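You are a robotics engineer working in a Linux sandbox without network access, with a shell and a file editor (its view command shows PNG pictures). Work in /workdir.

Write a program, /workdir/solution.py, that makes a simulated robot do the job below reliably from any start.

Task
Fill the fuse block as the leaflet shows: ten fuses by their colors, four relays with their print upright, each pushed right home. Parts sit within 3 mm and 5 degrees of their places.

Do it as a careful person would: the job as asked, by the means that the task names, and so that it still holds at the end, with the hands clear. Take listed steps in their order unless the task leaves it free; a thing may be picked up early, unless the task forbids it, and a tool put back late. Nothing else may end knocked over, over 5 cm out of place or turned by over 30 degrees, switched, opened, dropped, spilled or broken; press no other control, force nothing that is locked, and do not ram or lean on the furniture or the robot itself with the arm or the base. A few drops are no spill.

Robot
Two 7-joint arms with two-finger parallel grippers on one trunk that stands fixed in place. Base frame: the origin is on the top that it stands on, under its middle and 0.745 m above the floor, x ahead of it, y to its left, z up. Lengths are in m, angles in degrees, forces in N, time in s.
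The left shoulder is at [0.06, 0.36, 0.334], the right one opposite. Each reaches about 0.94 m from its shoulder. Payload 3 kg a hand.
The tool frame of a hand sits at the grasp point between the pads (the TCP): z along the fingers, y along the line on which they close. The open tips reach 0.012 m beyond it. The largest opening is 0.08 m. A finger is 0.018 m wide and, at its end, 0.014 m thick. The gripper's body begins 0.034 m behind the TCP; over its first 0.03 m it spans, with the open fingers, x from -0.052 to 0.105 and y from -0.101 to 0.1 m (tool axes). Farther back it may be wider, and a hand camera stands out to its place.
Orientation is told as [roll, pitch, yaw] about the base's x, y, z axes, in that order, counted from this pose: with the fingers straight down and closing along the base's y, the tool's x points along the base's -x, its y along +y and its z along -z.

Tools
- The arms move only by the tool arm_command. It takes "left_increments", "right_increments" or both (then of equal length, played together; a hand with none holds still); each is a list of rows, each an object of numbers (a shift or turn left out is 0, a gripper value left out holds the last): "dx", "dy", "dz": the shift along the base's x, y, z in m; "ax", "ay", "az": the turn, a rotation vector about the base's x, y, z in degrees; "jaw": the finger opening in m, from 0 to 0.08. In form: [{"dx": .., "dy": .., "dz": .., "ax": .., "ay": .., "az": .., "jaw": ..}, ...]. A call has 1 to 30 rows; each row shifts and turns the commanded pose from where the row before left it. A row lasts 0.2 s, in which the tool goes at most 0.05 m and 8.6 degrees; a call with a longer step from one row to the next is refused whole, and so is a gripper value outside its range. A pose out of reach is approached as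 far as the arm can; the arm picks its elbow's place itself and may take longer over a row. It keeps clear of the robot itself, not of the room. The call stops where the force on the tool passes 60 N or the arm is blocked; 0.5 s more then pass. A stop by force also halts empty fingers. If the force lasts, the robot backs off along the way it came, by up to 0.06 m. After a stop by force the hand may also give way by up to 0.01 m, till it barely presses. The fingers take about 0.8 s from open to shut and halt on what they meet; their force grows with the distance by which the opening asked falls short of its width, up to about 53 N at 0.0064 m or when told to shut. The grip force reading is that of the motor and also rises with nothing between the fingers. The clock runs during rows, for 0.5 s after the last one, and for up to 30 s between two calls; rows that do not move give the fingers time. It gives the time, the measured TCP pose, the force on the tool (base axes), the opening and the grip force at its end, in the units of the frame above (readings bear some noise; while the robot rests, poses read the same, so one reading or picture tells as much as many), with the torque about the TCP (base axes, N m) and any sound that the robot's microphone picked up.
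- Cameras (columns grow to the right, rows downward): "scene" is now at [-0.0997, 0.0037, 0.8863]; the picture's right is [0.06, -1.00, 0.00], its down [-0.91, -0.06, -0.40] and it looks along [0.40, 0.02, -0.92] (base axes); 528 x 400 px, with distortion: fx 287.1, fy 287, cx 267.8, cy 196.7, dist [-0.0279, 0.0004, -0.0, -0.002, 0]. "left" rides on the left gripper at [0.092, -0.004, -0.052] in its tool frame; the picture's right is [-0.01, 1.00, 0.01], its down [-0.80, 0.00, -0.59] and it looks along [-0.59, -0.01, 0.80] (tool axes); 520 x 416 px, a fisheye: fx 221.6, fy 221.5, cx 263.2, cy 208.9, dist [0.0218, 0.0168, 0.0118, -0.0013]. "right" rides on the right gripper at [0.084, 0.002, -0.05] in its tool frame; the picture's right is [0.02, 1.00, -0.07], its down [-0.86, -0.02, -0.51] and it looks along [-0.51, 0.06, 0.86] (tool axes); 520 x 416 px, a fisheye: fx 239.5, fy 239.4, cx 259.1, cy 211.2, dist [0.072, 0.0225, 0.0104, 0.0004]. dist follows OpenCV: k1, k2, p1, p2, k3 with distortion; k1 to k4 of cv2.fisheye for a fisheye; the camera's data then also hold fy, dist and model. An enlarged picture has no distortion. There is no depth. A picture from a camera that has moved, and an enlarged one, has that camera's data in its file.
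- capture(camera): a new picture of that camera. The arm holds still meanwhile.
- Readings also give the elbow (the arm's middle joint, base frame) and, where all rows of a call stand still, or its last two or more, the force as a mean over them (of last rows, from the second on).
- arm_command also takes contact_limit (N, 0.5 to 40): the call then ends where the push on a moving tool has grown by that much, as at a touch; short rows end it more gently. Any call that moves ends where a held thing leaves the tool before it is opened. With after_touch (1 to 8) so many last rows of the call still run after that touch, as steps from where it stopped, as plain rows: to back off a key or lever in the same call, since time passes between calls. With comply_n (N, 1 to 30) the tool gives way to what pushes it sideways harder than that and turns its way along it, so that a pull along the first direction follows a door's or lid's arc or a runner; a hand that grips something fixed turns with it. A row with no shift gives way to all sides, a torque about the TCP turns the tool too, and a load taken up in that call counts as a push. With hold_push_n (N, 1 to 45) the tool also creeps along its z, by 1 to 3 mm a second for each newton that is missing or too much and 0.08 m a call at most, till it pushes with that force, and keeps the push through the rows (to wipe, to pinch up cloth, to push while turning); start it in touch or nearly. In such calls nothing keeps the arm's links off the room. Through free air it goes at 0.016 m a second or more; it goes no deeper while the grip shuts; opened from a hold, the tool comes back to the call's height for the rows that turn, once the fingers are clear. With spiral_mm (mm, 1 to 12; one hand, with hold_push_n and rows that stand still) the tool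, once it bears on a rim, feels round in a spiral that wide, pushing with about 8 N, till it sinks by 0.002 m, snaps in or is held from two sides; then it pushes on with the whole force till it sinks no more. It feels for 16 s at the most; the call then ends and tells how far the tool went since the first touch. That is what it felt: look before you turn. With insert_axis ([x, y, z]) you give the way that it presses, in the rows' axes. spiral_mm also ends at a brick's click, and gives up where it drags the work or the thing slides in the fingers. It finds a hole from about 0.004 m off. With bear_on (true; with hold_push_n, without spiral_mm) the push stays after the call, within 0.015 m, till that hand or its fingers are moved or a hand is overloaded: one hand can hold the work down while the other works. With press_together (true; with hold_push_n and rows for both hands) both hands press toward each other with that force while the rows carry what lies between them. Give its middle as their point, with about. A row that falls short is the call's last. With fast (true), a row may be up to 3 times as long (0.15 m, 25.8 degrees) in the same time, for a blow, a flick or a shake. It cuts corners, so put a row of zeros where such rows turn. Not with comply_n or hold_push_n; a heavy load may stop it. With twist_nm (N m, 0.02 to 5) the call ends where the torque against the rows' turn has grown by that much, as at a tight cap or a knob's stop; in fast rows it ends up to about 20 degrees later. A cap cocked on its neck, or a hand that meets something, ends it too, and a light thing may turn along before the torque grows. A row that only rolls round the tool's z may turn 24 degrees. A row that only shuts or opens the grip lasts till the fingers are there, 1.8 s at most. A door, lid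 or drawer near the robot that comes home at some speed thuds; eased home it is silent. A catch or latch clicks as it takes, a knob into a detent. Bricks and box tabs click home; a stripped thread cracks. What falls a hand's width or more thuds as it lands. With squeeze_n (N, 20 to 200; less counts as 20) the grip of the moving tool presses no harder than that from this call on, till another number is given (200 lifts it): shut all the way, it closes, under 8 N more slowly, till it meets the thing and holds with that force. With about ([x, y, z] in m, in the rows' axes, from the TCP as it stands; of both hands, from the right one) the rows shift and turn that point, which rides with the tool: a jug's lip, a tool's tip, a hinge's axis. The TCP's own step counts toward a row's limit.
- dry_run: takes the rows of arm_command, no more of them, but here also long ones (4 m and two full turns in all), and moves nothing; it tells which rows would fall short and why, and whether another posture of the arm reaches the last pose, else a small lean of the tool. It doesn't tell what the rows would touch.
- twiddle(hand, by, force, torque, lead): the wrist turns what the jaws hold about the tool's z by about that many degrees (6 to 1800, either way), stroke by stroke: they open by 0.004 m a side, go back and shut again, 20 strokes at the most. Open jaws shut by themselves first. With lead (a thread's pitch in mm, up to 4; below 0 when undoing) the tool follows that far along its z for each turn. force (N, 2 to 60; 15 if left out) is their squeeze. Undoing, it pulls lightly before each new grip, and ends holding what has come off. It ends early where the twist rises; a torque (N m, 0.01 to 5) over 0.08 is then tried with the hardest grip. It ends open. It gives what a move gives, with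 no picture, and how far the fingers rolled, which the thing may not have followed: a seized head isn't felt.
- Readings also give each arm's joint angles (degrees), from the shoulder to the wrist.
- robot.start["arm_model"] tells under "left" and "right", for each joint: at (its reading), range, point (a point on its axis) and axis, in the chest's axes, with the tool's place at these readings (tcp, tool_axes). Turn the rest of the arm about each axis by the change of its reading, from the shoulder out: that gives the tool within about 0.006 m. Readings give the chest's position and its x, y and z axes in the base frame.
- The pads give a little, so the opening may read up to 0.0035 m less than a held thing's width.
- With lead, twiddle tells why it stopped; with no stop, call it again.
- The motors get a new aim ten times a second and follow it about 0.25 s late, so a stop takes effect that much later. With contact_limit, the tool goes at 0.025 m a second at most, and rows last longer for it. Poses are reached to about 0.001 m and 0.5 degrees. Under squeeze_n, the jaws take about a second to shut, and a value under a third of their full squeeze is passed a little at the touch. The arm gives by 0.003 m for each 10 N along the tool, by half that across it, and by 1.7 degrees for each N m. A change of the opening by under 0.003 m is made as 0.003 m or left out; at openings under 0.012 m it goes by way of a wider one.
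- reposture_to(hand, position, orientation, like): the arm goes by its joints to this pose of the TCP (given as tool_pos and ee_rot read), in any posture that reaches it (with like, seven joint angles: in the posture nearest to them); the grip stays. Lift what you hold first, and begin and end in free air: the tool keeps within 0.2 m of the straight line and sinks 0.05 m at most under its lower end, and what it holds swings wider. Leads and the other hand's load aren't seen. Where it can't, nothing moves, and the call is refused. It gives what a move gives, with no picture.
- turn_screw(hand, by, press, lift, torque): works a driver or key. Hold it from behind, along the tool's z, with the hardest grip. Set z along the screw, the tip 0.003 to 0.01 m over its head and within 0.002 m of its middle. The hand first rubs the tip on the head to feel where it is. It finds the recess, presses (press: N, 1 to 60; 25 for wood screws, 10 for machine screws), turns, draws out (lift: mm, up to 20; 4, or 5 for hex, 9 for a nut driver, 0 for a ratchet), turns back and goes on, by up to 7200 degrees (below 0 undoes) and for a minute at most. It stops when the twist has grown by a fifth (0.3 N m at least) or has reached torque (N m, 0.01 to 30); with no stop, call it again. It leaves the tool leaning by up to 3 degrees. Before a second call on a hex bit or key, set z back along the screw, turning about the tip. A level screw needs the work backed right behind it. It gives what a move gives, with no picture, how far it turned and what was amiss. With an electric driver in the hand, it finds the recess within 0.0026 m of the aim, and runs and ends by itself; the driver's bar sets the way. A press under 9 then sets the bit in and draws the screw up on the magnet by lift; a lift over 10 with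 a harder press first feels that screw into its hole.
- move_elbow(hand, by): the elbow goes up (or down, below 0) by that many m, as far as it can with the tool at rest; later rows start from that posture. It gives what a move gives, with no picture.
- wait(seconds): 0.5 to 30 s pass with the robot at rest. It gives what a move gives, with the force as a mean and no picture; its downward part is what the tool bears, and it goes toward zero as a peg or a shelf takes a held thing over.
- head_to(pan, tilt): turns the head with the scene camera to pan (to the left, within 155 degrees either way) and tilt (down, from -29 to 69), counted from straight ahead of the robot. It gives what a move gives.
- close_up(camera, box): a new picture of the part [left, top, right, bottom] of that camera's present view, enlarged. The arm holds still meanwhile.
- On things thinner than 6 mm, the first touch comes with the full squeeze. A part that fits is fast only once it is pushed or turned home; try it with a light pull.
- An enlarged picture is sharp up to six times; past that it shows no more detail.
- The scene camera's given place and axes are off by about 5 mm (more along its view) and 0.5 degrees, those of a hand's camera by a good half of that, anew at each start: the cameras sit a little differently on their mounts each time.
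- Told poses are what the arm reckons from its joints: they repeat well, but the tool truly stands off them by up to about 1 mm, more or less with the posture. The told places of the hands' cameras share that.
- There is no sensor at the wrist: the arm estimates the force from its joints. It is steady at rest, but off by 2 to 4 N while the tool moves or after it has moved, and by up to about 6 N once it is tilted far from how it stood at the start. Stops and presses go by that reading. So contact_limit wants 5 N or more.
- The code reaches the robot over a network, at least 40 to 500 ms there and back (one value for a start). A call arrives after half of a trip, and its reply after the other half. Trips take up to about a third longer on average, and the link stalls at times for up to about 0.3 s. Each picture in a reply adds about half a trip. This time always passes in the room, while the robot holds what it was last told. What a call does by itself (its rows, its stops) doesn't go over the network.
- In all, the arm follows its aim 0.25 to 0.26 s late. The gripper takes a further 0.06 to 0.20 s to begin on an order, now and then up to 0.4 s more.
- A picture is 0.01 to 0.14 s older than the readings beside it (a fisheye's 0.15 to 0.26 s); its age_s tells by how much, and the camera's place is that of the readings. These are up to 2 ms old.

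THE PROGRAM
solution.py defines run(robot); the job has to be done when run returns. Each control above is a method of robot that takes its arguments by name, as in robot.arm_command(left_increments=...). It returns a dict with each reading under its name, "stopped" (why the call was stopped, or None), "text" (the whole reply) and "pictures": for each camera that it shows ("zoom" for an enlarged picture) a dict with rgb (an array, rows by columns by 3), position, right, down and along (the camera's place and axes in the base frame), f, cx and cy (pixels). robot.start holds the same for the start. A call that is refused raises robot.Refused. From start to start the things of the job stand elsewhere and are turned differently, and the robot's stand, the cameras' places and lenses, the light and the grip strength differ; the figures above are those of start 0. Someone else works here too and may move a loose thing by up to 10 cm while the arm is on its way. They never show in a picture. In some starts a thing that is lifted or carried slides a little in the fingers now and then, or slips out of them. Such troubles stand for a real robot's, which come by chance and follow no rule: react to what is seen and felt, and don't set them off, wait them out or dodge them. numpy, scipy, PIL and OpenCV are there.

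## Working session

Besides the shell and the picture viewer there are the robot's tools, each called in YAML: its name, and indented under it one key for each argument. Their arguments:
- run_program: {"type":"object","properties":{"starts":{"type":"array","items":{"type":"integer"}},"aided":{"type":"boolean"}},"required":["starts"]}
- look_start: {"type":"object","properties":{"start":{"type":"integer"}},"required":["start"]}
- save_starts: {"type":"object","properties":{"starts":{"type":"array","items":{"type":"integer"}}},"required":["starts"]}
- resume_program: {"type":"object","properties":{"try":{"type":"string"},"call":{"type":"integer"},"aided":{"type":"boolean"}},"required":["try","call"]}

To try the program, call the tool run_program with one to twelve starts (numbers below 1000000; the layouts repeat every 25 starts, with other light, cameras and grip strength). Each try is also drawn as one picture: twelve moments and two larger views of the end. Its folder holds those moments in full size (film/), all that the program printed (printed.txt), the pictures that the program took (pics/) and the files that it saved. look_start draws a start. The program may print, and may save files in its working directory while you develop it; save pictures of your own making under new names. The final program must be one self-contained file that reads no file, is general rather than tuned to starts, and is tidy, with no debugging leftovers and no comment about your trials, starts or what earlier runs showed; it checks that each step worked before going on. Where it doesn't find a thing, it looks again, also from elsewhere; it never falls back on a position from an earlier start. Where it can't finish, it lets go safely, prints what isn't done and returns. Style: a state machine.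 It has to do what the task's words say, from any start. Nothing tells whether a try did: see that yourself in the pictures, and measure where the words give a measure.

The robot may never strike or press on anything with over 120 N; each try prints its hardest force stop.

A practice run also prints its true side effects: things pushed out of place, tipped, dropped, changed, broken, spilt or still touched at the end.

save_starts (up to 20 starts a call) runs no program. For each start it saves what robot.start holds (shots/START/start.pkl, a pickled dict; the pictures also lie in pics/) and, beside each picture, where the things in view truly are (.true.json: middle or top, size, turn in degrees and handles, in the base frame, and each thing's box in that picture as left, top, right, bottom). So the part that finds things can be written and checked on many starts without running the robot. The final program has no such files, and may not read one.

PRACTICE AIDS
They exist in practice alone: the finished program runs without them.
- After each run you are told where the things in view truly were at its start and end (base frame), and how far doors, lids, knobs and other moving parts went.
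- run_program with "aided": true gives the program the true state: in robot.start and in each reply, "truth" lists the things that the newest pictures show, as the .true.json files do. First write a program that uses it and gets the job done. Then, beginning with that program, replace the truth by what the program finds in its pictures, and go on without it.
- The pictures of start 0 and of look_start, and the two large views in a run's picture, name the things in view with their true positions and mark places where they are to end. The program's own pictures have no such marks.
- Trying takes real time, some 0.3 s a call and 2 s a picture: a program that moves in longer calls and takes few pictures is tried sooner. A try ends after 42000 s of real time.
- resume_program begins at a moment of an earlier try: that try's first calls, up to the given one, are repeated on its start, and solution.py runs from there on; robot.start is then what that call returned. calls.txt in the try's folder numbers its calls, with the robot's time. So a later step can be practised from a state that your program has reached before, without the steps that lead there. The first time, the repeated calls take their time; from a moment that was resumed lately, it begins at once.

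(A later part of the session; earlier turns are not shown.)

```bash
cd /workdir; sed -n 1,520p solution.py
```

```text
"""Fill the fuse block as its leaflet shows.

The hand cameras find the leaflet and the block, are calibrated on the block's slots, read the colours and the order
of the steps from the leaflet, and find the loose parts. Each part is then taken (drawn out of a tight place or laid
down anew first, if need be), passed to the other hand if it lay on its side, felt into its seat and pushed home.
The state machine is the class Job at the end of the file.
"""
import itertools
from contextlib import contextmanager, suppress
from dataclasses import dataclass, replace
from enum import Enum, auto

import cv2
import numpy as np
from scipy import ndimage
from scipy.optimize import least_squares, linear_sum_assignment
from scipy.spatial.transform import Rotation

MM = 0.001
HANDS = ("left", "right")
OTHER = {"left": "right", "right": "left"}
SIDE = {"left": 1.0, "right": -1.0}
EX, EY, UP = np.eye(3)
FINGERS_DOWN = np.diag([-1.0, 1.0, -1.0])


# ---------------------------------------------------------------- geometry

def unit(v):
    v = np.asarray(v, float)
    return v / np.maximum(np.linalg.norm(v, axis=-1, keepdims=True), 1e-12)


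def turn(axis, degrees):
    return Rotation.from_rotvec(np.asarray(axis, float) * degrees, degrees=True).as_matrix()


def rotvec(R):
    return Rotation.from_matrix(R).as_rotvec(degrees=True)


def heading(v):
    return float(np.degrees(np.arctan2(v[1], v[0])))


def grid(*axes):
    return np.stack(np.meshgrid(*axes, indexing="ij"), -1).reshape(-1, len(axes)).astype(float)


class Pose:
    """A place p and axes R (as columns). a @ b chains poses, a(points) carries points."""

    def __init__(self, p=(0, 0, 0), R=None):
        self.p = np.array(p, float)
        self.R = np.eye(3) if R is None else np.array(R, float)

    def __matmul__(self, other):
        return Pose(self(other.p), self.R @ other.R)

    def __call__(self, points):
        return np.asarray(points, float) @ self.R.T + self.p

    def inverse(self):
        return Pose(-self.p @ self.R, self.R.T)

    def shifted(self, by):
        return Pose(self.p + by, self.R)

    def backed(self, by):
        return self.shifted(-by * self.R[:, 2])

    def toward(self, other, share):
        return Pose(self.p + share * (other.p - self.p), turn(rotvec(other.R @ self.R.T), share) @ self.R)

    def gap(self, other):
        """Distance in metres and angle in degrees to another pose."""
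        return np.linalg.norm(other.p - self.p), np.linalg.norm(rotvec(other.R @ self.R.T))


def hand_axes(yaw, pitch=0.0, roll=0.0):
    return Rotation.from_euler("xyz", [roll, pitch, yaw], degrees=True).as_matrix() @ FINGERS_DOWN


# ---------------------------------------------------------------- model of an arm

class Chain:
    """Kinematics of one arm, and balls that cover its links."""

    def __init__(self, model, chest):
        self.at = np.array(model["at"], float)
        self.low, self.high = np.array(model["range"], float).T
        self.point = chest(model["point"])
        self.axis = unit(model["axis"]) @ chest.R.T
        axes = Rotation.from_matrix(np.array(model["tool_axes"]).T).as_matrix()
        self.tool = chest @ Pose(model["tcp"], axes)
        self.skew = np.cross(np.eye(3)[None], self.axis[:, None])
        self.link, self.centre, self.radius = (np.array(column) for column in zip(*self._balls()))

    def _balls(self):
        P, A = self.point, self.axis
        upper = unit(P[2] - P[1])
        fore = A[4] * np.sign(A[4] @ (P[4] - P[3]))
        for z in np.arange(0.03, P[0][2] - 0.03, 0.04):
            yield 0, [P[0][0], P[0][1], z], 0.075 if z < 0.05 else 0.064
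        for s in (-0.065, 0.0, 0.065):
            yield 2, P[1] + s * A[1], 0.066
        for s in (0.07, 0.13, 0.19, 0.25):
            yield 3, P[1] + s * upper, 0.066
        for s in (-0.055, 0.0, 0.055):
            yield 4, P[3] + s * A[3], 0.062
        for s in (0.32, 0.27, 0.22):
            yield 5, P[4] - s * fore, 0.062
        for s, out in ((0.16, 0.05), (0.11, 0.07), (0.055, 0.075), (0.0, 0.075)):
            yield 5, P[4] - s * fore + out * A[5], 0.05
        yield 6, P[4], 0.056
        for z in (-0.24, -0.2, -0.16, -0.125):
            yield 7, self.tool([0, 0, z]), 0.048
        for y, z in itertools.product(np.linspace(-0.08, 0.08, 7), (-0.054, -0.085, -0.115)):
            yield 7, self.tool([0, y, z]), 0.026
        for x, z, r in ((0.094, -0.067, 0.022), (0.06, -0.08, 0.015), (-0.036, -0.062, 0.024)):
            yield 7, self.tool([x, 0, z]), r
        for y, z in itertools.product((-0.032, 0.0, 0.032), (-0.022, 0.0)):
            yield 7, self.tool([0, y, z]), 0.014

    def _links(self, q):
        """Each link's turn and shift away from the model's posture, for postures q (n, 7)."""
        angle = np.radians(q - self.at)[..., None, None]
        local = np.eye(3) + np.sin(angle) * self.skew + (1 - np.cos(angle)) * (self.skew @ self.skew)
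        R = np.empty((len(q), 8, 3, 3))
        t = np.zeros((len(q), 8, 3))
        R[:, 0] = np.eye(3)
        for j in range(7):
            R[:, j + 1] = R[:, j] @ local[:, j]
            t[:, j + 1] = t[:, j] + (R[:, j] - R[:, j + 1]) @ self.point[j]
        return R, t

    def tools(self, q):
        R, t = self._links(np.atleast_2d(q))
        return R[:, 7] @ self.tool.p + t[:, 7], R[:, 7] @ self.tool.R

    def balls(self, q):
        R, t = self._links(np.atleast_2d(q))
        return np.einsum("nbij,bj->nbi", R[:, self.link], self.centre) + t[:, self.link]

    def _joint_axes(self, turns, shifts):
        """Each joint's direction, and a point on it."""
        return (np.einsum("njab,jb->nja", turns[:, :7], self.axis),
                np.einsum("njab,jb->nja", turns[:, :7], self.point) + shifts[:, :7])

    def flex(self, q):
        """From the tool to where it must be aimed, in posture q, to push straight down with one newton."""
        axis, point = self._joint_axes(*self._links(q[None]))
        lever = np.cross(axis[0], self.tools(q)[0] - point[0])
        return -lever.T @ (JOINT_GIVE * lever[:, 2]) - HAND_GIVE * UP

    def solve(self, p, R, q, straight=False):
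        """Move postures q till the tool is at places p with axes R. Returns them and which got there.

        On the way the joints are eased off their limits, unless it is to be like the robot's own straight moves."""
        steps, stride, easing = (20, 5, 0.0) if straight else (45, 20, 0.2)
        q = np.array(q, float)
        low, high = self.low + JOINT_MARGIN[0], self.high - JOINT_MARGIN[1]
        for step in range(steps + 1):
            turns, shifts = self._links(q)
            tip = turns[:, 7] @ self.tool.p + shifts[:, 7]
            twist = Rotation.from_matrix(R @ (turns[:, 7] @ self.tool.R).transpose(0, 2, 1)).as_rotvec()
            miss = np.hstack([p - tip, 0.25 * twist])
            there = np.linalg.norm(miss, axis=1) < 0.5 * MM
            if step == steps or (straight and there.all()):
                return q, there
            axis, point = self._joint_axes(turns, shifts)
            J = np.concatenate([np.cross(axis, tip[:, None] - point), 0.25 * axis], -1)
            ease = np.clip(low + 20 - q, 0, None) - np.clip(q - high + 20, 0, None)
            ease = np.radians(ease) * easing * (step < steps - 6)
            free = J * np.clip(np.minimum(q - low, high - q) / (2 if straight else 8), 0.02, 1)[..., None]
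            rest = miss - np.einsum("nja,nj->na", J, ease)
            pull = np.linalg.solve(J.transpose(0, 2, 1) @ free + 2e-5 * np.eye(6), rest[..., None])
            dq = np.degrees((free @ pull)[..., 0] + ease)
            q = np.clip(q + dq * np.minimum(1, stride / (abs(dq).max(1, keepdims=True) + 1e-9)), low, high)

    def seeds(self, p):
        """Postures with the elbow and the wrist turned various ways, roughly facing p."""
        sense = np.sign(self.axis[0][2])
        facing = self.at[0] + sense * (heading(p - self.point[0]) - heading(self.axis[1]) + 90)
        usual = [[facing + swing, lean, -swing, 130, 0, 50, roll]
                 for swing, lean in ((0, 0), (55, -25), (-55, -25), (55, 25), (-55, 25), (110, -25), (-110, -25))
                 for roll in (-150, -45, 60)]
        # Only with the forearm rolled over can the hand point straight down close to the arm's own foot.
        rolled = [[facing, 10, 0, 150, over, -20, roll] for over in (-145, 145) for roll in (-130, 40)]
        return np.array(usual + rolled)

    def own_gap(self, balls):
        """Least distance between links of this arm that can meet. The robot keeps its wrist farther from its shoulder."""
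        link = self.link
        gaps = [ball_gap(balls[:, a], self.radius[a], balls[:, b], self.radius[b]) - more
                for a, b, more in ((link == 0, link >= 5, 0), (link == 2, link == 6, 0.04), (link <= 3, link == 7, 0))]
        return np.min(gaps, 0)


JOINT_MARGIN = np.array([[6, 6, 6, 34, 6, 2.5, 8], [6, 6, 6, 2.5, 6, 8, 8]], float)
JOINT_GIVE = np.array([0, 0.6, 0.5, 0.25, 0, 0.6, 0]) / 1000  # radians for each N m
HAND_GIVE = 0.27 * MM  # for each N


def ball_gap(a, ra, b, rb):
    square = (a ** 2).sum(-1)[..., None] + (b ** 2).sum(-1)[..., None, :] - 2 * a @ np.swapaxes(b, -1, -2)
    return (np.sqrt(np.maximum(square, 0)) - ra[:, None] - rb).min((-1, -2))


@dataclass
class Box:
    pose: Pose
    half: np.ndarray

    def distance(self, points):
        out = abs(self.pose.inverse()(points)) - self.half
        return np.linalg.norm(np.maximum(out, 0), axis=-1) + np.minimum(out.max(-1), 0)

    def hides(self, points, eye):
        """Whether the box lies between each point and the eye."""
        start = self.pose.inverse()(points)
        ray = self.pose.inverse()(eye) - start + 1e-12
        ends = np.array([(-self.half - start) / ray, (self.half - start) / ray])
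        return np.maximum(ends.min(0).max(-1), 0) < np.minimum(ends.max(0).min(-1), 1)

    def corners(self):
        return self.pose(grid(*[(-1, 1)] * 3) * self.half)


def box_gaps(poses, pieces, boxes):
    """For a body made of boxes (pieces), at each of some poses: at least this far it is from the other boxes."""
    R = np.array([pose.R for pose in poses])
    middles = np.array([pose([piece.pose.p for piece in pieces]) for pose in poses])
    halves = np.array([piece.half for piece in pieces])
    gaps = np.full(len(poses), 0.05)
    for box in boxes:
        near = np.flatnonzero((box.distance(middles) - np.linalg.norm(halves, axis=1)).min(1) < gaps)
        own = R[near].transpose(0, 2, 1)
        crossed = unit(np.cross(own[:, :, None], box.pose.R.T) + 1e-9).reshape(-1, 9, 3)
        axes = np.hstack([own, np.broadcast_to(box.pose.R.T, own.shape), crossed])
        apart = abs(axes @ (middles[near] - box.pose.p).transpose(0, 2, 1))
        apart -= abs(axes @ R[near]) @ halves.T + abs(axes @ box.pose.R) @ box.half[:, None]
        gaps[near] = np.minimum(gaps[near], apart.max(1).min(1))
    return gaps


def drum(x, y, radius, top):
    half = np.array([radius, radius * np.tan(np.radians(15)), top / 2 + 0.01])
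    return [Box(Pose([x, y, top - half[2]], turn(UP, yaw)), half) for yaw in range(0, 180, 30)]


# The camera mast with its bar; then also its foot, and the room kept round the arms' feet, with their plates.
MAST = [Box(Pose([-0.06, 0, 0.55], turn(EY, -8)), np.array([0.045, 0.038, 0.45])),
        Box(Pose([-0.02, 0, 0.05]), np.array([0.086, 0.023, 0.06]))]
TRUNK = [*MAST, *drum(0, 0, 0.052, 0.075),
         *(box for y in (0.36, -0.36) for box in drum(0.06, y, 0.1, 0.09) + drum(0.06, y, 0.086, 0.2)),
         *(Box(Pose([0.03, y, -0.02]), np.array([0.125, 0.092, 0.02])) for y in (0.36, -0.36))]


class Trouble(Exception):
    """A step did not work out."""


class NoWay(Trouble):
    """A move can't be made, and wasn't."""


# ---------------------------------------------------------------- pictures

class Picture:
    """A hand camera's picture. Its place follows the present calibration of that camera."""

    def __init__(self, data, mount):
        self.rgb = data.get("rgb")
        self.f = np.array([data["f"], data.get("fy", data["f"])], float)
        self.c = np.array([data["cx"], data["cy"]], float)
        self.k = np.array(data["dist"], float) if data.get("model") == "fisheye" else None
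        axes = np.stack([data["right"], data["down"], data["along"]], 1)
        self.told = Pose(data["position"], Rotation.from_matrix(axes).as_matrix())
        self.mount = mount

    @property
    def pose(self):
        return self.told @ self.mount.error

    def pixels(self, points, pose=None):
        pose = pose or self.pose
        q = (np.asarray(points, float) - pose.p) @ pose.R
        if self.k is None:
            return self.f * q[..., :2] / np.maximum(q[..., 2:], 1e-4) + self.c
        r = np.maximum(np.hypot(q[..., 0], q[..., 1]), 1e-9)
        angle = np.arctan2(r, q[..., 2])
        bent = angle * np.polyval(np.r_[self.k[::-1], 1], np.minimum(angle, 1.4) ** 2)
        return self.f * q[..., :2] * (bent / r)[..., None] + self.c

    def shows(self, points, border=2):
        uv = self.pixels(points)
        return ((uv >= border) & (uv <= np.array(self.rgb.shape[1::-1]) - 1 - border)).all(-1)

    def sample(self, points):
        return sample(self.rgb, self.pixels(points))


def sample(image, uv):
    """Image values at pixel places uv (..., 2), as floats."""
    shape = uv.shape[:-1]
    places = np.clip(uv, -1e4, 1e4).reshape(-1, shape[-1], 2).astype(np.float32)
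    values = cv2.remap(np.asarray(image, np.float32), places, None, cv2.INTER_LINEAR, borderMode=cv2.BORDER_REPLICATE)
    return values.reshape(shape + image.shape[2:])


class Mount:
    """How a camera sits on its hand: as told, and the error that calibration has found."""

    def __init__(self, data, tool):
        self.error, self.white = Pose(), np.ones(3)
        self.lens = Picture(data, self)
        self.told = tool.inverse() @ self.lens.told

    def tool_for(self, eye, target, yaw):
        """The tool's pose that puts the camera at eye, looking at target."""
        along = unit(np.subtract(target, eye))
        right = turn(UP, yaw) @ EY
        right = unit(right - along * (along @ right))
        return Pose(eye, np.stack([right, np.cross(along, right), along], 1)) @ self.told.inverse()


# ---------------------------------------------------------------- the robot

PARKED = {hand: Pose([0.3, 0.62 * SIDE[hand], 0.36], hand_axes(0)) for hand in HANDS}
LIGHT_PUSH, SEATING_PUSH, FIRM_PUSH = 20, 36, 50  # N


def rows_between(start, target, step, jaw=None):
    distance, angle = start.gap(target)
    count = int(np.clip(np.ceil(max(distance / step, angle / 7)), 1, 30))
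    change = np.r_[target.p - start.p, rotvec(target.R @ start.R.T)] / count
    row = dict(zip(("dx", "dy", "dz", "ax", "ay", "az"), change.tolist()))
    if jaw is not None:
        row["jaw"] = float(jaw)
    return [row] * count


def winding_way(start, goal, clear, aims):
    """Grow a tree of clear ways from either end toward each of the aims. Where the trees meet, return the way, shortened."""
    trees = [[[start]], [[goal]]]
    for aim in aims:
        for tree, other in (trees, trees[::-1]):
            way = min(tree, key=lambda way: np.linalg.norm(way[-1] - aim))
            steps = (way[-1] + share * (aim - way[-1]) for share in (1, 0.5, 0.25, 0.1))
            if (via := next((step for step in steps if clear([way[-1], step])), None)) is None:
                continue
            tree.append(way + [via])
            rest = min(other, key=lambda way: np.linalg.norm(way[-1] - via))
            if clear([via, rest[-1]]):
                way, kept = (tree[-1] + rest[::-1])[::1 if tree is trees[0] else -1], [0]
                while kept[-1] < len(way) - 1:
                    kept.append(max(i for i in range(kept[-1] + 1, len(way)) if i == kept[-1] + 1 or clear([way[kept[-1]], way[i]])))
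                return [way[i] for i in kept]
    return None


class Rig:
    """Moves the arms clear of each other and of the known obstacles, and takes pictures."""

    def __init__(self, robot):
        self.robot = robot
        self.now = start = robot.start
        chest = Pose(start["chest position"], np.array(start["chest axes"]).T)
        self.chain = {h: Chain(start["arm_model"][h], chest) for h in HANDS}
        self.mount = {h: Mount(start["pictures"][h], self.pose(h)) for h in HANDS}
        self.aim = {h: self.pose(h) for h in HANDS}
        self.obstacles, self.bulky = list(TRUNK), []
        self.floor = 0.1
        self.snaps = 0
        self.dead_ends = {h: [] for h in HANDS}
        self.trail = {h: [] for h in HANDS}
        self.random = np.random.default_rng(0)
        self.parked = {h: self.postures(h, [[PARKED[h]]])[0][1] for h in HANDS}

    def call(self, name, **arguments):
        try:
            reply = getattr(self.robot, name)(**arguments)
        except self.robot.Refused as refusal:
            raise NoWay(f"{name} was refused: {refusal}") from refusal
        if "left_tool_pos" in reply:
            self.now = reply
        for line in reply["text"].splitlines():
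            self.snaps += line.startswith("heard") and ("snap" in line or "click" in line)
            if "leant on" in line:
                print("Warning:", line)
        return reply

    def pose(self, hand):
        roll, pitch, yaw = self.now[hand + "_ee_rot"]
        return Pose(self.now[hand + "_tool_pos"], hand_axes(yaw, pitch, roll))

    def joints(self, hand):
        return np.array(self.now[hand + "_joint angles"], float)

    def opening(self, hand):
        return self.now[hand + "_opening"]

    def capture(self, hand):
        return Picture(self.call("capture", camera=hand)["pictures"][hand], self.mount[hand])

    def zoom(self, hand, points):
        """An enlarged picture that holds these points."""
        mount = self.mount[hand]
        size = np.array(mount.lens.rgb.shape[1::-1])
        uv = mount.lens.pixels(points, self.pose(hand) @ mount.told @ mount.error)
        low = np.clip(uv.min(0), 0, size - 24)
        high = np.clip(uv.max(0), low + 24, size)
        reply = self.call("close_up", camera=hand, box=[int(v) for v in (*low, *high)])
        return Picture(reply["pictures"]["zoom"], mount)

    def slide(self, hand, target, step=0.03, jaw=None, **options):
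        """Move the tool in a straight line, by step a row."""
        reply = self.call("arm_command", **{hand + "_increments": rows_between(self.aim[hand], target, step, jaw)}, **options)
        distance, angle = self.pose(hand).gap(target)
        arrived = not reply["stopped"] and "hold_push_n" not in options and distance < 4 * MM and angle < 2
        self.aim[hand] = target if arrived else self.pose(hand)
        return arrived

    def move(self, hand, target, step=0.03, jaw=None):
        """Slide the tool, and see that it arrives."""
        for _ in range(2):
            if self.slide(hand, target, step, jaw):
                return
            if self.now["stopped"]:
                raise Trouble(self.now["stopped"])
        raise NoWay(f"the {hand} hand falls short")

    def creep(self, hand, shift, **options):
        """Slide the tool so slowly that meeting something is no blow."""
        count = int(np.ceil(np.linalg.norm(shift) / 0.035))
        for _ in range(count):
            self.slide(hand, self.aim[hand].shifted(shift / count), MM, **options)
            if self.now["stopped"]:
                break

    def jaw(self, hand, width, squeeze=200):
        self.call("arm_command", **{hand + "_increments": [{"jaw": float(width)}, {}]}, squeeze_n=squeeze)

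    def nudge(self, hand, *steps):
        """Shift the aim by these steps, a row each, whether or not the tool can follow, and let the arm settle."""
        rows = [row for step in steps for row in rows_between(Pose(), Pose(step), 1)]
        reply = self.call("arm_command", **{hand + "_increments": rows + [{}, {}]})
        self.aim[hand] = self.pose(hand) if reply["stopped"] else self.aim[hand].shifted(sum(steps))

    def push(self, hand, force):
        """Press down till a part snaps home or the push has reached force, and ease off.

        The arm flexes sideways under the push, which would jam the part, so each step gives way to that load."""
        rest, load, snaps = np.array(self.now[hand + "_ft_force"]) * [1, 1, 0], np.zeros(3), self.snaps
        for _ in range(round(0.45 * force)):
            self.nudge(hand, np.r_[0.2 * load[:2], -2] * MM)
            load = self.now[hand + "_ft_force"] - rest
            if self.now["stopped"] or self.snaps > snaps or load[2] > force:
                break
        self.slide(hand, self.pose(hand), 5 * MM)

    def pulse(self, hand):
        """Push on a part for an instant at a time, each time a little harder. Returns whether it gave way."""
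        flex = self.chain[hand].flex(self.joints(hand))
        height, snaps, touch, back = self.pose(hand).p[2], self.snaps, 8, -0.04 * unit(flex)
        self.nudge(hand, touch * flex)
        for force in range(LIGHT_PUSH + 6, 70, 2):
            down = (force - touch) * flex
            self.nudge(hand, down, back, *[(6 * MM * UP - down - back) / 2] * 2, *[-2 * MM * UP] * 3)
            if self.snaps > snaps or self.pose(hand).p[2] < height - MM:
                return True
            if self.now["stopped"]:
                break
        return False

    def work_in(self, hand):
        """Push on a part till it snaps home, without letting it land hard.

        A stiff seat gives way all at once, and an arm that is flexed by a steady push would then strike the part down.
        So what a light push doesn't do is done by pulses, from which the hand is already backing off at that moment."""
        snaps = self.snaps
        for _ in range(7):
            self.push(hand, LIGHT_PUSH)
            if self.snaps > snaps or not self.pulse(hand):
                break

    def has_play(self, hand):
        """Whether the tool follows a small move to either side, as it can't while it holds a part whose pins are in."""
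        across, places = self.pose(hand).R[:, 1], []
        for step in (3, -6, 3):
            self.nudge(hand, step * MM * across)
            places.append(self.pose(hand).p @ across)
        return places[0] - places[1] > 2.3 * MM

    def clearance(self, hand, q, floor, other=None, travelling=True):
        """For postures q: the least distance to the obstacles, the other arm and, for the hand, the height floor.

        When it isn't travelling, the gripper may be near things: the planner checks that with a finer model."""
        chain, mate = self.chain[hand], self.chain[OTHER[hand]]
        balls = chain.balls(q)
        moving = chain.link >= 3
        coarse = moving & (travelling | (chain.radius > 0.04))
        mate_balls = mate.balls(self.joints(OTHER[hand]) if other is None else other)
        mate_radius = mate.radius + 0.06 * (mate.link == 2) + (0.06 if travelling else 0.025) * (mate.link == 0)
        lowest = np.where(chain.link == 7, floor, max(floor, self.floor - 0.04)) + chain.radius
        gaps = [chain.own_gap(balls) - (0.03 if travelling else 0.015),
                ball_gap(balls[:, moving], chain.radius[moving], mate_balls, mate_radius),
                (balls[:, moving, 2] - lowest[moving]).min(1)]
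        gaps += [(box.distance(balls[:, coarse]) - chain.radius[coarse]).min(1) for box in self.obstacles + self.bulky]
        return np.min(gaps, 0)

    def postures(self, hand, routes, other=None, floor=-1.0):
        """For each route (a few poses in a row) the cost and the best posture at its first pose; cost inf if none."""
        chain = self.chain[hand]
        seeds = np.array([np.vstack([self.joints(hand), chain.seeds(route[-1].p)]) for route in routes])
        owner = np.repeat(np.arange(len(routes)), seeds.shape[1])
        q = seeds.reshape(-1, 7)
        cost = np.zeros(len(q))
        for leg in range(-1, -len(routes[0]) - 1, -1):
```

```bash
cd /workdir; sed -n 520,1010p solution.py
```

```text
        for leg in range(-1, -len(routes[0]) - 1, -1):
            before = q
            q, good = chain.solve(np.array([r[leg].p for r in routes])[owner],
                                  np.array([r[leg].R for r in routes])[owner], q, straight=leg < -1)
            travelling = leg == -len(routes[0])
            if travelling:
                good &= (q[:, 3] < 160) | (q[:, 2] > -60)
            swing = abs(q - before).max(1) * (leg < -1)
            good &= swing < 75
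            q, owner, cost, swing = q[good], owner[good], cost[good], swing[good]
            if not len(q):
                break
            gap = self.clearance(hand, q, floor, other, travelling)
            room = np.minimum(q - chain.low - JOINT_MARGIN[0], chain.high - JOINT_MARGIN[1] - q)
            strain = (np.clip(1 - room / 20, 0, 1) ** 2).sum(1) + 2 * np.clip(1 - gap / 0.04, 0, 1) ** 2
            strain += (np.maximum(swing - 20, 0) / 40) ** 2
            cost = np.maximum(cost, np.where(gap > 0.008, strain, np.inf))
        cost = cost + (q[:, 2] / 110) ** 2 + (q[:, 4] / 170) ** 2 + abs(q - self.joints(hand)).max(1, initial=0) / 400
        cost = cost + sum(5.0 * (abs(q - posture).max(1) < 20) for posture in self.dead_ends[hand])
        best = [(np.inf, None)] * len(routes)
        for index in np.argsort(-cost):
            if np.isfinite(cost[index]):
                best[owner[index]] = (float(cost[index]), q[index])
        return best

    def path(self, hand, goal):
        """Postures from the present one to goal, with clear straight lines between them."""
        chain, start = self.chain[hand], self.joints(hand)
        low, high = chain.low + JOINT_MARGIN[0], chain.high - JOINT_MARGIN[1]
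        ends = np.minimum(self.clearance(hand, np.array([start, goal]), self.floor - 0.015), 0.015) - 0.003

        def clear(way):
            q = np.vstack([np.linspace(a, b, int(abs(b - a).max() / 2.5) + 2) for a, b in zip(way, way[1:])])
            need = np.minimum(ends[0] + abs(q - start).max(1) / 4000, ends[1] + abs(q - goal).max(1) / 4000)
            return (self.clearance(hand, q, self.floor - 0.015) > np.minimum(need, 0.012)).all()

        if clear([start, goal]):
            return [start, goal]
        for spread, shares in itertools.product((8, 16, 30, 50), ([0.5], [0.2, 0.8])):
            middle = start + np.array(shares)[:, None] * (goal - start)
            vias = np.clip(middle + self.random.normal(0, spread, (150, len(shares), 7)), low, high)
            gap = self.clearance(hand, vias.reshape(-1, 7), self.floor).reshape(150, -1).min(1)
            stray = np.linalg.norm(chain.tools(vias.reshape(-1, 7))[0].reshape(150, -1, 3) - chain.tools(middle)[0], axis=-1).max(1)
            for index in np.argsort(0.15 * stray - np.minimum(gap, 0.06))[:25]:
                if gap[index] > 0.012 and stray[index] < 0.35 and clear([start, *vias[index], goal]):
                    return [start, *vias[index], goal]
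        aims = self.random.uniform(np.minimum(start, goal) - 45, np.maximum(start, goal) + 45, (500, 7))
        if way := winding_way(start, goal, clear, [*self.trail[hand][::-1], *np.clip(aims, low, high)]):
            return way
        raise NoWay(f"the {hand} arm has no clear way")

    def leg(self, hand, a, b, end=None):
        """Go from posture a to b, in halves unless the way is short and nearly straight. end is the tool's exact pose at b."""
        tips, axes = self.chain[hand].tools(np.linspace(a, b, 11))
        end = end or Pose(tips[-1], axes[-1])
        bulge = np.linalg.norm(tips - np.linspace(tips[0], tips[-1], 11), axis=1).max()
        swing = abs(b - a).max()
        if swing < 120 and bulge < 0.12 and tips[:, 2].min() > min(tips[0, 2], tips[-1, 2]) - 0.03:
            with suppress(NoWay):
                return self.reposture(hand, end, b)
            if swing < 15:
                self.move(hand, end)
                if abs(self.joints(hand) - b).max() > 15:
                    raise NoWay(f"the {hand} arm strays from its way")
                return
        self.leg(hand, a, (a + b) / 2)
        self.leg(hand, (a + b) / 2, b, end)

    def reposture(self, hand, pose, posture):
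        angles, before = Rotation.from_matrix(pose.R @ FINGERS_DOWN).as_euler("xyz", degrees=True), self.joints(hand)
        reply = self.call("reposture_to", hand=hand, position=pose.p.tolist(), orientation=angles.tolist(),
                          like=posture.tolist())
        self.trail[hand] = self.trail[hand][-30:] + [before]
        distance, angle = self.pose(hand).gap(pose)
        if reply["stopped"] or distance > 6 * MM or angle > 3:
            self.aim[hand] = self.pose(hand)
            self.dead_ends[hand].append(posture)
            raise Trouble(f"the {hand} arm stopped on its way: {reply['stopped']}")
        self.aim[hand] = pose

    def travel(self, hand, target, posture=None):
        """Go to a pose through free air, by the joints."""
        if posture is None:
            posture = self.postures(hand, [[target]])[0][1]
        if posture is None:
            raise NoWay(f"the {hand} arm can't reach its place")
        way = self.path(hand, posture)
        for a, b in zip(way, way[1:]):
            self.leg(hand, a, b, target if b is posture else None)

    def approach(self, hand, route, posture):
        """Travel to the start of a route, in a posture from which the robot itself expects to get along it and back."""
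        poses = route + route[-2::-1]
        there_and_back = [row for a, b in zip(poses, poses[1:]) for row in rows_between(a, b, 0.05)]
        for _ in range(3):
            self.travel(hand, route[0], posture)
            if "fall short" not in self.call("dry_run", **{hand + "_increments": there_and_back})["text"]:
                return
            self.dead_ends[hand].append(posture)
            posture = self.postures(hand, [route])[0][1]
            if posture is None:
                break
        raise NoWay(f"the {hand} arm would fall short")

    def park(self, hand):
        if self.pose(hand).gap(PARKED[hand])[0] > 0.01:
            self.travel(hand, PARKED[hand], self.parked[hand])

    def view(self, hand, eye, target, yaw):
        """Bring a hand's camera to eye, or as near as the arm allows, and point it at target."""
        home = unit((self.chain[hand].point[0] - eye) * [1, 1, 0])
        options = grid((0, 1, 2, 3, 4, -1, -2), (0, 1, 2), (0, 1, -1))
        poses = [self.mount[hand].tool_for(eye + 0.06 * (back * home + rise * UP), target, yaw + 25 * twist)
                 for back, rise, twist in options]
        detour = abs(options).sum(1)
        order, choices = np.argsort(detour, kind="stable"), []
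        for batch, enough in zip(np.split(order, [1, 6, 18]), (1.5, 2.5, 3.5, np.inf)):
            found = self.postures(hand, [[poses[i]] for i in batch], floor=self.floor - 0.03)
            choices += [(cost + detour[i], i, posture) for i, (cost, posture) in zip(batch, found)]
            choices.sort(key=lambda choice: choice[0])
            while choices and choices[0][0] < enough:
                _, index, posture = choices.pop(0)
                try:
                    return self.travel(hand, poses[index], posture)
                except NoWay:
                    pass
        raise NoWay(f"the {hand} camera can't get a view")


# ---------------------------------------------------------------- the block and the leaflet

# The block's frame: origin on its top amid the fuse row, x to the right along that row, y toward the relays.
BLOCK_HEIGHT = 0.0403
BLOCK_MIDDLE, BLOCK_HALF = np.array([0, 0.026, -0.02]), np.array([0.121, 0.066, 0.02])
SEATS = {"relay": np.array([[(i - 1.5) * 0.056, 0.0579, 0] for i in range(4)]),
         "fuse": np.array([[(i - 4.5) * 0.022, 0, 0] for i in range(10)])}
# The outlines printed round the slots: x, y, width, length.
SLOTS = np.array([[x, y + dy * MM, 3.3 * MM, 10.2 * MM] for x, y, _ in SEATS["fuse"] for dy in (-8.2, 8.2)]
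                 + [[x + dx * MM, y + dy * MM, w * MM, h * MM] for x, y, _ in SEATS["relay"] for dx, dy, w, h in
                    ((-8.4, 0, 3.1, 8.3), (8.4, 0, 3.1, 8.3), (0, 8.6, 8.3, 3.1), (0, -6.4, 3.1, 8.3))])
SLOT_MIDDLES = np.c_[SLOTS[:, :2], np.zeros(len(SLOTS))]
SHEET_SIZE, SHEET_LEAN = np.array([0.42, 0.306]), 60.0
PLAN_PANEL = (0.62, 0.66, 1.02, 1.0)


@dataclass
class Block:
    pose: Pose
    scale: float = 1.0

    @property
    def table(self):
        return self.pose.p[2] - BLOCK_HEIGHT * self.scale

    @property
    def boxes(self):
        """The body, the four lugs and the three cable stubs."""
        pieces = [(BLOCK_MIDDLE, BLOCK_HALF + [2 * MM, 2 * MM, 0])]
        pieces += [(BLOCK_MIDDLE + [x, y, -0.016], [0.013, 0.012, 0.004]) for x, y in grid((-0.098, 0.098), (-0.076, 0.076))]
        pieces += [(BLOCK_MIDDLE + [x, 0.072, -0.005], [0.01, 0.008, 0.015]) for x in (-0.049, 0, 0.049)]
        return [Box(Pose(self.at(middle), self.pose.R), np.array(half) * self.scale) for middle, half in pieces]

    def at(self, points):
        return self.pose(np.asarray(points) * self.scale)


def plane(pose, xs, ys):
    """Points of a plane as an image: xs along its rows, ys down its columns."""
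    return pose.p + np.asarray(xs)[None, :, None] * pose.R[:, 0] + np.asarray(ys)[:, None, None] * pose.R[:, 1]


def span(half, step):
    count = int(round(half / step))
    return np.arange(-count, count + 1) * step


def blur(image, sigma):
    return cv2.GaussianBlur(np.asarray(image, np.float32), (0, 0), sigma)


def best_match(image, template):
    """How well a template fits at best, and there its shift (column, row) from the middle of the image."""
    scores = cv2.matchTemplate(np.asarray(image, np.float32), np.asarray(template, np.float32), cv2.TM_CCOEFF_NORMED)
    _, score, _, (col, row) = cv2.minMaxLoc(scores[1:-1, 1:-1])
    near = scores[row:row + 3, col:col + 3]
    fine = [np.clip((a - c) / min(2 * (a - 2 * b + c), -1e-9), -1, 1) for a, b, c in (near[1], near[:, 1])]
    return score, np.array([col, row]) + 1 + fine - (np.array(scores.shape[::-1]) - 1) / 2


def outlines(xs, ys, slots, width):
    off = [np.maximum(abs(xs[None] - x) - w / 2, abs(ys[:, None] - y) - h / 2) for x, y, w, h in slots]
    return np.exp(-(np.min(off, 0) / width) ** 2)


def spot_block(picture):
    """A rough place of the block in a wide picture: a colourless, dark slab with rows of light print."""
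    step = 3 * MM
    xs, ys = span(0.135, step), span(0.08, step) + BLOCK_MIDDLE[1]
    inside = (abs(xs[None]) < BLOCK_HALF[0]) & (abs(ys[:, None] - BLOCK_MIDDLE[1]) < BLOCK_HALF[1])
    ratings = (abs(xs[None]) < 0.108) & (abs(ys[:, None] + 0.025) < 0.007)
    marks = ratings + 0.7 * outlines(xs, ys, SLOTS, 2 * MM)
    template = blur(np.dstack([marks, 0.4 * inside, 0.3 * (inside - 0.6 * marks)]), 1)
    gray = picture.rgb.mean(-1).astype(np.float32)
    ground = cv2.morphologyEx(gray, cv2.MORPH_OPEN, np.ones((7, 7)))
    tint = np.log(blur(picture.rgb, 1) + 10)
    tint = tint[..., 0] - tint[..., 2]
    cues = np.dstack([np.clip(2 * np.log((gray + 20) / (ground + 20)), 0, 1) * (abs(tint) < 0.35),
                      np.clip(0.5 - tint, 0, 0.4), np.clip(0.5 * (1 - ground / 150), 0, 0.3)])
    found = []
    for yaw, scale in grid(np.arange(-135, -44, 3), (0.93, 0.98, 1.03)):
        guess = Block(Pose([0.33, picture.pose.p[1], 0.035], turn(UP, yaw)), scale)
        image = sample(cues, picture.pixels(guess.at(plane(Pose(), span(0.4, step), span(0.25, step)))))
        score, shift = best_match(image, template)
        found.append((score, Block(Pose(guess.at([*(shift * step - BLOCK_MIDDLE[:2]), 0]), guess.pose.R), scale)))
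    return max(found, key=lambda item: item[0])[1]


def match_slots(picture, block, reach=0.018):
    """Find the slots' outlines within reach of where block puts them. Returns the block as seen, slots, pixels."""
    step = 0.8 * MM
    template = outlines(span(0.11, step), span(0.042, step) + 0.028, SLOTS, 1.2 * MM)
    found = []
    for yaw, scale in grid(span(4, 1), block.scale + span(0.1, 0.0125)):
        guess = Block(block.pose @ Pose(R=turn(UP, yaw)), scale)
        points = guess.at(plane(Pose(), span(0.11 + reach, step), span(0.042 + reach, step) + 0.028))
        image = picture.sample(points).mean(-1)
        image = np.clip(np.log((blur(image, 0.8) + 10) / (cv2.erode(image, np.ones((9, 9))) + 10)), 0, 0.6)
        score, shift = best_match(image, template)
        found.append((score, Block(Pose(guess.at([*shift * step, 0]), guess.pose.R), scale)))
    block = max(found, key=lambda item: item[0])[1]
    step, slots, pixels = 0.2 * MM, [], []
    near, wide = span(7 * MM, step), span(9.4 * MM, step)
    for index, (x, y, w, h) in enumerate(SLOTS):
        points = block.at(plane(Pose(), x + wide, y + wide))
        if picture.shows(points).all():
            rim = outlines(near, near, [(0, 0, w, h)], 0.7 * MM)
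            shining = np.maximum(rim, (abs(near[None]) < w / 2) & (abs(near[:, None]) < h / 2))
            image = picture.sample(points).mean(-1)
            score, shift = max(best_match(image, rim), best_match(image, shining), key=lambda item: item[0])
            if score > 0.6 and abs(shift).max() < 10:
                slots.append(index)
                pixels.append(picture.pixels(block.at([x + shift[0] * step, y + shift[1] * step, 0])))
    return block, np.array(slots, int), np.array(pixels)


def white_of_print(picture, block):
    """The camera's colour cast, from the ratings that are printed in white on the block."""
    strip = picture.sample(block.at(plane(Pose(), span(0.108, 0.5 * MM), span(0.008, 0.5 * MM) - 0.025))).reshape(-1, 3)
    colour = strip[strip.max(1) <= max(245, np.median(strip.max(1)))].mean(0)
    return colour / colour.mean()


def calibrate(sightings, block, mounts):
    """Fit the block and both cameras' errors to sightings (picture, slots, pixels). Returns the block and the misfit."""
    def apply(x):
        for mount, error in zip(mounts, x[5:].reshape(-1, 6)):
            mount.error = Pose(error[:3] * MM, turn(error[3:], 1))
        return Block(block.pose @ Pose(x[:3] * MM, turn(UP, x[3])), block.scale + x[4] / 100)

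    def misfit(x):
        guess, out = apply(x), []
        for picture, slots, pixels in sightings:
            points = guess.at(SLOT_MIDDLES[slots])
            out.append(((picture.pixels(points) - pixels) / picture.f * 0.25 / MM).ravel())
        return np.concatenate(out + [(x[5:].reshape(-1, 6) / [3, 3, 4, 0.3, 0.3, 0.3]).ravel()])

    fit = least_squares(misfit, np.zeros(5 + 6 * len(mounts)), loss="soft_l1", f_scale=0.6)
    return apply(fit.x), np.median(abs(fit.fun)) * MM


@dataclass
class Sheet:
    """A leaflet. Its frame: origin amid the lower edge, x to the right, y up the sheet."""
    pose: Pose
    size: np.ndarray
    score: float

    @property
    def box(self):
        half = np.array([self.size[0] / 2 + 0.008, self.size[1] / 2 + 0.008, 0.06])
        return Box(self.pose @ Pose([0, self.size[1] / 2, 0.004 - half[2]]), half)

    def part(self, left, top, right, bottom, step=None):
        """Points over a part of the sheet, given in shares of its width and height; without step, its corners."""
        x0, x1 = (np.array([left, right]) - 0.5) * self.size[0]
        y0, y1 = (1 - np.array([top, bottom])) * self.size[1]
        if step is None:
            return plane(self.pose, [x0, x1], [y0, y1]).reshape(-1, 3)
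        return plane(self.pose, np.arange(x0, x1, step), np.arange(y0, y1, -step))


def spot_sheets(pictures, table):
    """The leaflets: light rectangles that stand on the table and lean back."""
    step, found = 4 * MM, []
    xs, ys = span(0.95, step), np.arange(-4, 92) * step
    grays = [np.log(blur(p.rgb.min(-1), 0.7) + 20) for p in pictures]
    for yaw, x in grid(np.arange(-116, -63, 2), np.arange(0.2, 0.9, 0.006)):
        frame = Pose([x, 0, table], turn(UP, yaw) @ turn(EX, SHEET_LEAN))
        foot = plane(frame, xs, [0])[0]
        cols = np.flatnonzero(abs(foot[:, 0] - 0.53) < 0.15)
        cols = cols[(cols > 64) & (cols < len(xs) - 65)]
        if not len(cols):
            continue
        first = cols[0] - 64
        points = plane(frame, xs[first:cols[-1] + 65:4], ys[::4])
        shape = (4 * points.shape[1] - 3, 4 * points.shape[0] - 3)
        places = np.stack(np.meshgrid(np.arange(shape[0]) / 4, np.arange(shape[1]) / 4), -1)
        across = up = 0
        for picture, gray in zip(pictures, grays):
            weight = np.exp(-((foot[first:first + shape[0], 1] - picture.pose.p[1]) / 0.3) ** 2)
            weight /= sum(np.exp(-((foot[first:first + shape[0], 1] - p.pose.p[1]) / 0.3) ** 2) for p in pictures)
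            image = sample(gray, sample(picture.pixels(points), places))
            across = across + weight * np.tanh((np.roll(image, -1, 1) - np.roll(image, 1, 1)) / 0.2)
            up = up + weight * np.tanh((np.roll(image, -1, 0) - np.roll(image, 1, 0)) / 0.2)
        across, up, at = np.cumsum(across, 0), np.cumsum(up, 1), cols - first
        for w in range(46, 60):
            h = 4 + int(round(2 * w * SHEET_SIZE[1] / SHEET_SIZE[0]))
            sides = np.array([(across[h, at - w] - across[4, at - w]) / (h - 4),
                              (across[4, at + w] - across[h, at + w]) / (h - 4),
                              (up[4, at + w] - up[4, at - w]) / (2 * w), (up[h, at - w] - up[h, at + w]) / (2 * w)])
            score = sides.mean(0)
            best = score.argmax()
            found.append(Sheet(Pose(foot[cols[best]], frame.R), SHEET_SIZE * 2 * w * step / SHEET_SIZE[0], score[best]))
    sheets = []
    for sheet in sorted(found, key=lambda s: -s.score):
        if sheet.score > 0.65 and all(np.linalg.norm(sheet.pose.p - s.pose.p) > 0.38 for s in sheets):
            sheets.append(sheet)
    return sheets


# ---------------------------------------------------------------- the parts

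def levelled(pose):
    """The pose with its most upright axis set plumb."""
    axis = pose.R[:, abs(pose.R[2]).argmax()]
    return Pose(pose.p, Rotation.align_vectors(UP, axis * np.sign(axis[2]))[0].as_matrix() @ pose.R)


class Shape:
    """A kind of part. Its frame: origin amid the body, z away from the pins, axes as the block's when seated."""

    def __init__(self, name, half, bevel, pins, pin_length, scale):
        self.name, self.bevel = name, bevel * MM
        self.half = np.array(half) * MM * scale
        self.pin_length = pin_length * MM * scale
        self.pin_half = abs(np.array(pins)).max((0, 1)) * MM * scale + 0.4 * MM
        lines = []
        for axis, signs in itertools.product(range(3), grid((-1, 1), (-1, 1))):
            lines.append([np.insert(signs, axis, end) * (self.half - self.bevel) for end in (-1, 1)])
        root, tip = -self.half[2], -self.half[2] - self.pin_length
        for a, b in np.array(pins) * MM * scale:
            lines += [[[*end, root], [*end, tip + 1.5 * MM]] for end in (a, b)]
            lines.append([[*(a + share * (b - a)), tip + self.bevel] for share in (0.2, 0.8)])
        marks = []
        for index, (a, b) in enumerate(np.array(lines)):
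            count = max(2, round(np.linalg.norm(b - a) / (3.5 * MM)))
            marks += [(a + (b - a) * (i + 0.7) / (count + 0.4), unit(b - a), index) for i in range(count)]
        self.points, self.along, self.line = (np.array(column) for column in zip(*marks))
        self.on_body = self.line < 12
        # The turns that leave the body looking about the same, grouped by the side on which they leave the pins.
        turns = [R for R in Rotation.create_group("O").as_matrix().round() + 0.0 if abs(abs(R) @ self.half - self.half).max() < 2 * MM]
        self.lookalikes = [[R for R in turns if (R[:, 2] == side).all()] for side in np.unique([R[:, 2] for R in turns], axis=0)]

    def boxes(self, pose):
        """The room that the body and the pins take up."""
        pins = Box(pose.backed(self.half[2] + self.pin_length / 2), np.r_[self.pin_half, self.pin_length / 2])
        return [Box(pose, self.half), pins]

    def lowest(self, pose):
        return min(box.corners()[:, 2].min() for box in self.boxes(pose))

    def weights(self, pose, eye, screens):
        """How much each point of the edges counts from eye: nothing if hidden, less inside the silhouette."""
        seen = ~Box(pose, self.half - 1.2 * self.bevel).hides(pose(self.points), eye)
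        for box in screens:
            seen &= ~box.hides(pose(self.points), eye)
        facing = (abs(self.points) > self.half - 1.1 * self.bevel) & ((pose.inverse()(eye) - self.points) * self.points > 0)
        return seen * np.where(self.on_body, np.array([0, 1, 0.4, 0.4])[facing.sum(1)], 0.6)


def fuse_shape(scale):
    return Shape("fuse", (4.45, 14.6, 10.8), 0.4, [[(0, y - 4), (0, y + 4)] for y in (-8.2, 8.2)], 12.7, scale)


def relay_shape(scale):
    pins = [[(x, y - 3.15), (x, y + 3.15)] for x, y in ((-8.4, 0), (8.4, 0), (0, -6.4))] + [[(-3.15, 8.6), (3.15, 8.6)]]
    return Shape("relay", (14, 14, 12.75), 0.2, pins, 11.5, scale)


def edge_field(image):
    """Edges as vectors of twice their normal's angle, of length about 1 on any clear edge."""
    logs = np.log(blur(image, 0.8) + 12)
    light = logs.mean(-1, keepdims=True)
    logs = light + 2 * blur(logs - light, 0.7)
    gx, gy = (cv2.Sobel(logs, cv2.CV_32F, dx, 1 - dx, scale=1 / 8) for dx in (1, 0))
    xx, yy, xy = (np.einsum("ijc,ijc->ij", a, b) for a, b in ((gx, gx), (gy, gy), (gx, gy)))
    power = xx + yy
    floor = 6 * np.percentile(power[::3, ::3], 40) + 0.012 ** 2
    return np.dstack([xx - yy, 2 * xy]) / (cv2.dilate(power, np.ones((3, 3))) + floor)[..., None]


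class Fitter:
    """Fits a part's edges to those in pictures of a place."""
    BLURS = (1.6 * MM, 0.8 * MM, 0.35 * MM)

    def __init__(self, pictures, centre, reach=0.045, screens=()):
        self.screens, self.views = screens, []
        self.random = np.random.default_rng(0)
        for picture in pictures:
            if not picture.shows(centre, 12):
                continue
            pose = picture.pose
            uv = picture.pixels(centre + reach * np.vstack([pose.R.T, -pose.R.T]))
            low = np.maximum(uv.min(0), 0).astype(int)
            high = uv.max(0).astype(int)
            edges = edge_field(picture.rgb[low[1]:high[1], low[0]:high[0]])
            sigmas = np.array(self.BLURS) * np.ptp(uv, axis=0).mean() / (2 * reach)
            self.views.append((picture, pose, low, [blur(edges, s) * np.hypot(1, s / 1.4) for s in sigmas]))

    def support(self, shape, p, R, level):
        """For poses (p, R): how well each point of the edges lies on an edge, by view, pose and point."""
        points = shape.points @ R.transpose(0, 2, 1) + p[:, None]
        ahead = points + MM * shape.along @ R.transpose(0, 2, 1)
        out = []
        for picture, pose, low, fields in self.views:
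            uv = picture.pixels(points, pose)
            dx, dy = np.moveaxis(picture.pixels(ahead, pose) - uv, -1, 0)
            edge = sample(fields[level], uv - low)
            out.append((edge[..., 0] * (dy * dy - dx * dx) - edge[..., 1] * 2 * dx * dy) / (dx * dx + dy * dy + 1e-9))
        return np.clip(out, -0.2, 1.2)

    def weights(self, shape, pose):
        points, out = pose(shape.points), []
        for picture, eye, _, _ in self.views:
            length = np.linalg.norm(np.cross(unit(points - eye.p), shape.along @ pose.R.T), axis=1)
            out.append(shape.weights(pose, eye.p, self.screens) * length * picture.shows(points))
        return np.array(out)

    def score(self, shape, pose, level=2, which=1):
        weights = self.weights(shape, pose) * which
        return (self.support(shape, pose.p[None], pose.R[None], level)[:, 0] * weights).sum() / (weights.sum() + 1)

    def fit(self, shape, pose, spread, axes=np.eye(3), levels=(0, 0, 0, 1, 1, 2, 2), count=120, which=1):
        """Search round pose by spread (three shifts in mm, three turns in degrees, along axes) for the best fit."""
        mean, scatter = np.zeros(6), np.diag(np.array(spread, float))
        best = pose
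        for level in levels:
            tries = mean + self.random.normal(size=(count, len(scatter))) @ scatter
            tries[0] = mean
            p, R = pose.p + tries[:, :3] * MM @ axes.T, turn(tries[:, 3:] @ axes.T, 1) @ pose.R
            scores = np.einsum("vnk,vk->n", self.support(shape, p, R, level), self.weights(shape, best) * which)
            elite = tries[np.argsort(-scores)[:count // 8]]
            scatter = (elite - (mean + elite.mean(0)) / 2) * 1.1 / np.sqrt(len(elite))
            mean = np.average(elite, 0, np.arange(len(elite), 0, -1))
            best = Pose(pose.p + axes @ mean[:3] * MM, turn(axes @ mean[3:], 1) @ pose.R)
        return best

    def settle(self, shape, pose, table):
        """Fit a part that rests about at pose: level unless it clearly leans, its pins on the side where they show."""
        def merit(fit):
            sunk = table - fit(shape.points)[:, 2].min()
            return (self.score(shape, fit) - 0.2) * self.weights(shape, fit).sum() * (1 if sunk < 5 * MM else 0.5)

        def best_way(body, spread):
            ways = [max((body @ Pose(R=R) for R in turns), key=merit) for turns in shape.lookalikes]
            fit = max((self.fit(shape, way, spread, levels=(1, 1, 2, 2), count=64) for way in ways), key=merit)
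            # Only the pins may decide their side, so the last choice is among turns of one and the same body.
            return max((fit @ Pose(R=R) for turns in shape.lookalikes for R in turns), key=merit)

        level = self.fit(shape, levelled(pose), (1.2, 1.2, 1.5, 0, 0, 4), count=80, which=shape.on_body)
        level = best_way(level, (0.7, 0.7, 0.7, 0, 0, 1))
        afloat = level(shape.points)[:, 2].min() - table
        if abs(afloat) < 12 * MM:
            lying = self.fit(shape, level.shifted(-afloat * UP), (1.5, 1.5, 0.3, 0, 0, 2), count=80, which=shape.on_body)
            level = max(level, best_way(lying, (0.7, 0.7, 0.7, 0, 0, 1)), key=merit)
        tips = [pose] + [Pose(level.p + 2 * MM * UP, turn(axis, 14) @ level.R) for axis in np.vstack([level.R.T, -level.R.T])
                         if abs(axis[2]) < 0.5]
        leaning = max((self.fit(shape, tip, (1.2, 1.2, 1.5, 7, 7, 3), which=shape.on_body) for tip in tips),
                      key=lambda fit: self.score(shape, fit, which=shape.on_body))
        if leaning.gap(levelled(leaning))[1] > 4:
            leaning = self.fit(shape, best_way(leaning, (0.7, 0.7, 0.7, 2, 2, 1)), (0.4, 0.4, 0.5, 2, 2, 1), levels=(1, 2, 2, 2))
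            if leaning.gap(levelled(leaning))[1] > 4 and merit(leaning) > 1.15 * merit(level):
                return leaning
        return level

    def colour(self, shape, pose):
        """The colour of the part's upper face, mainly from the views without glare."""
        axis = abs(pose.R[2]).argmax()
        face = np.insert(grid(*[np.linspace(-0.8, 0.8, 7)] * 2), axis, np.sign(pose.R[2, axis]), 1) * shape.half
        colours, weights = [], []
        for picture, *_ in self.views:
```

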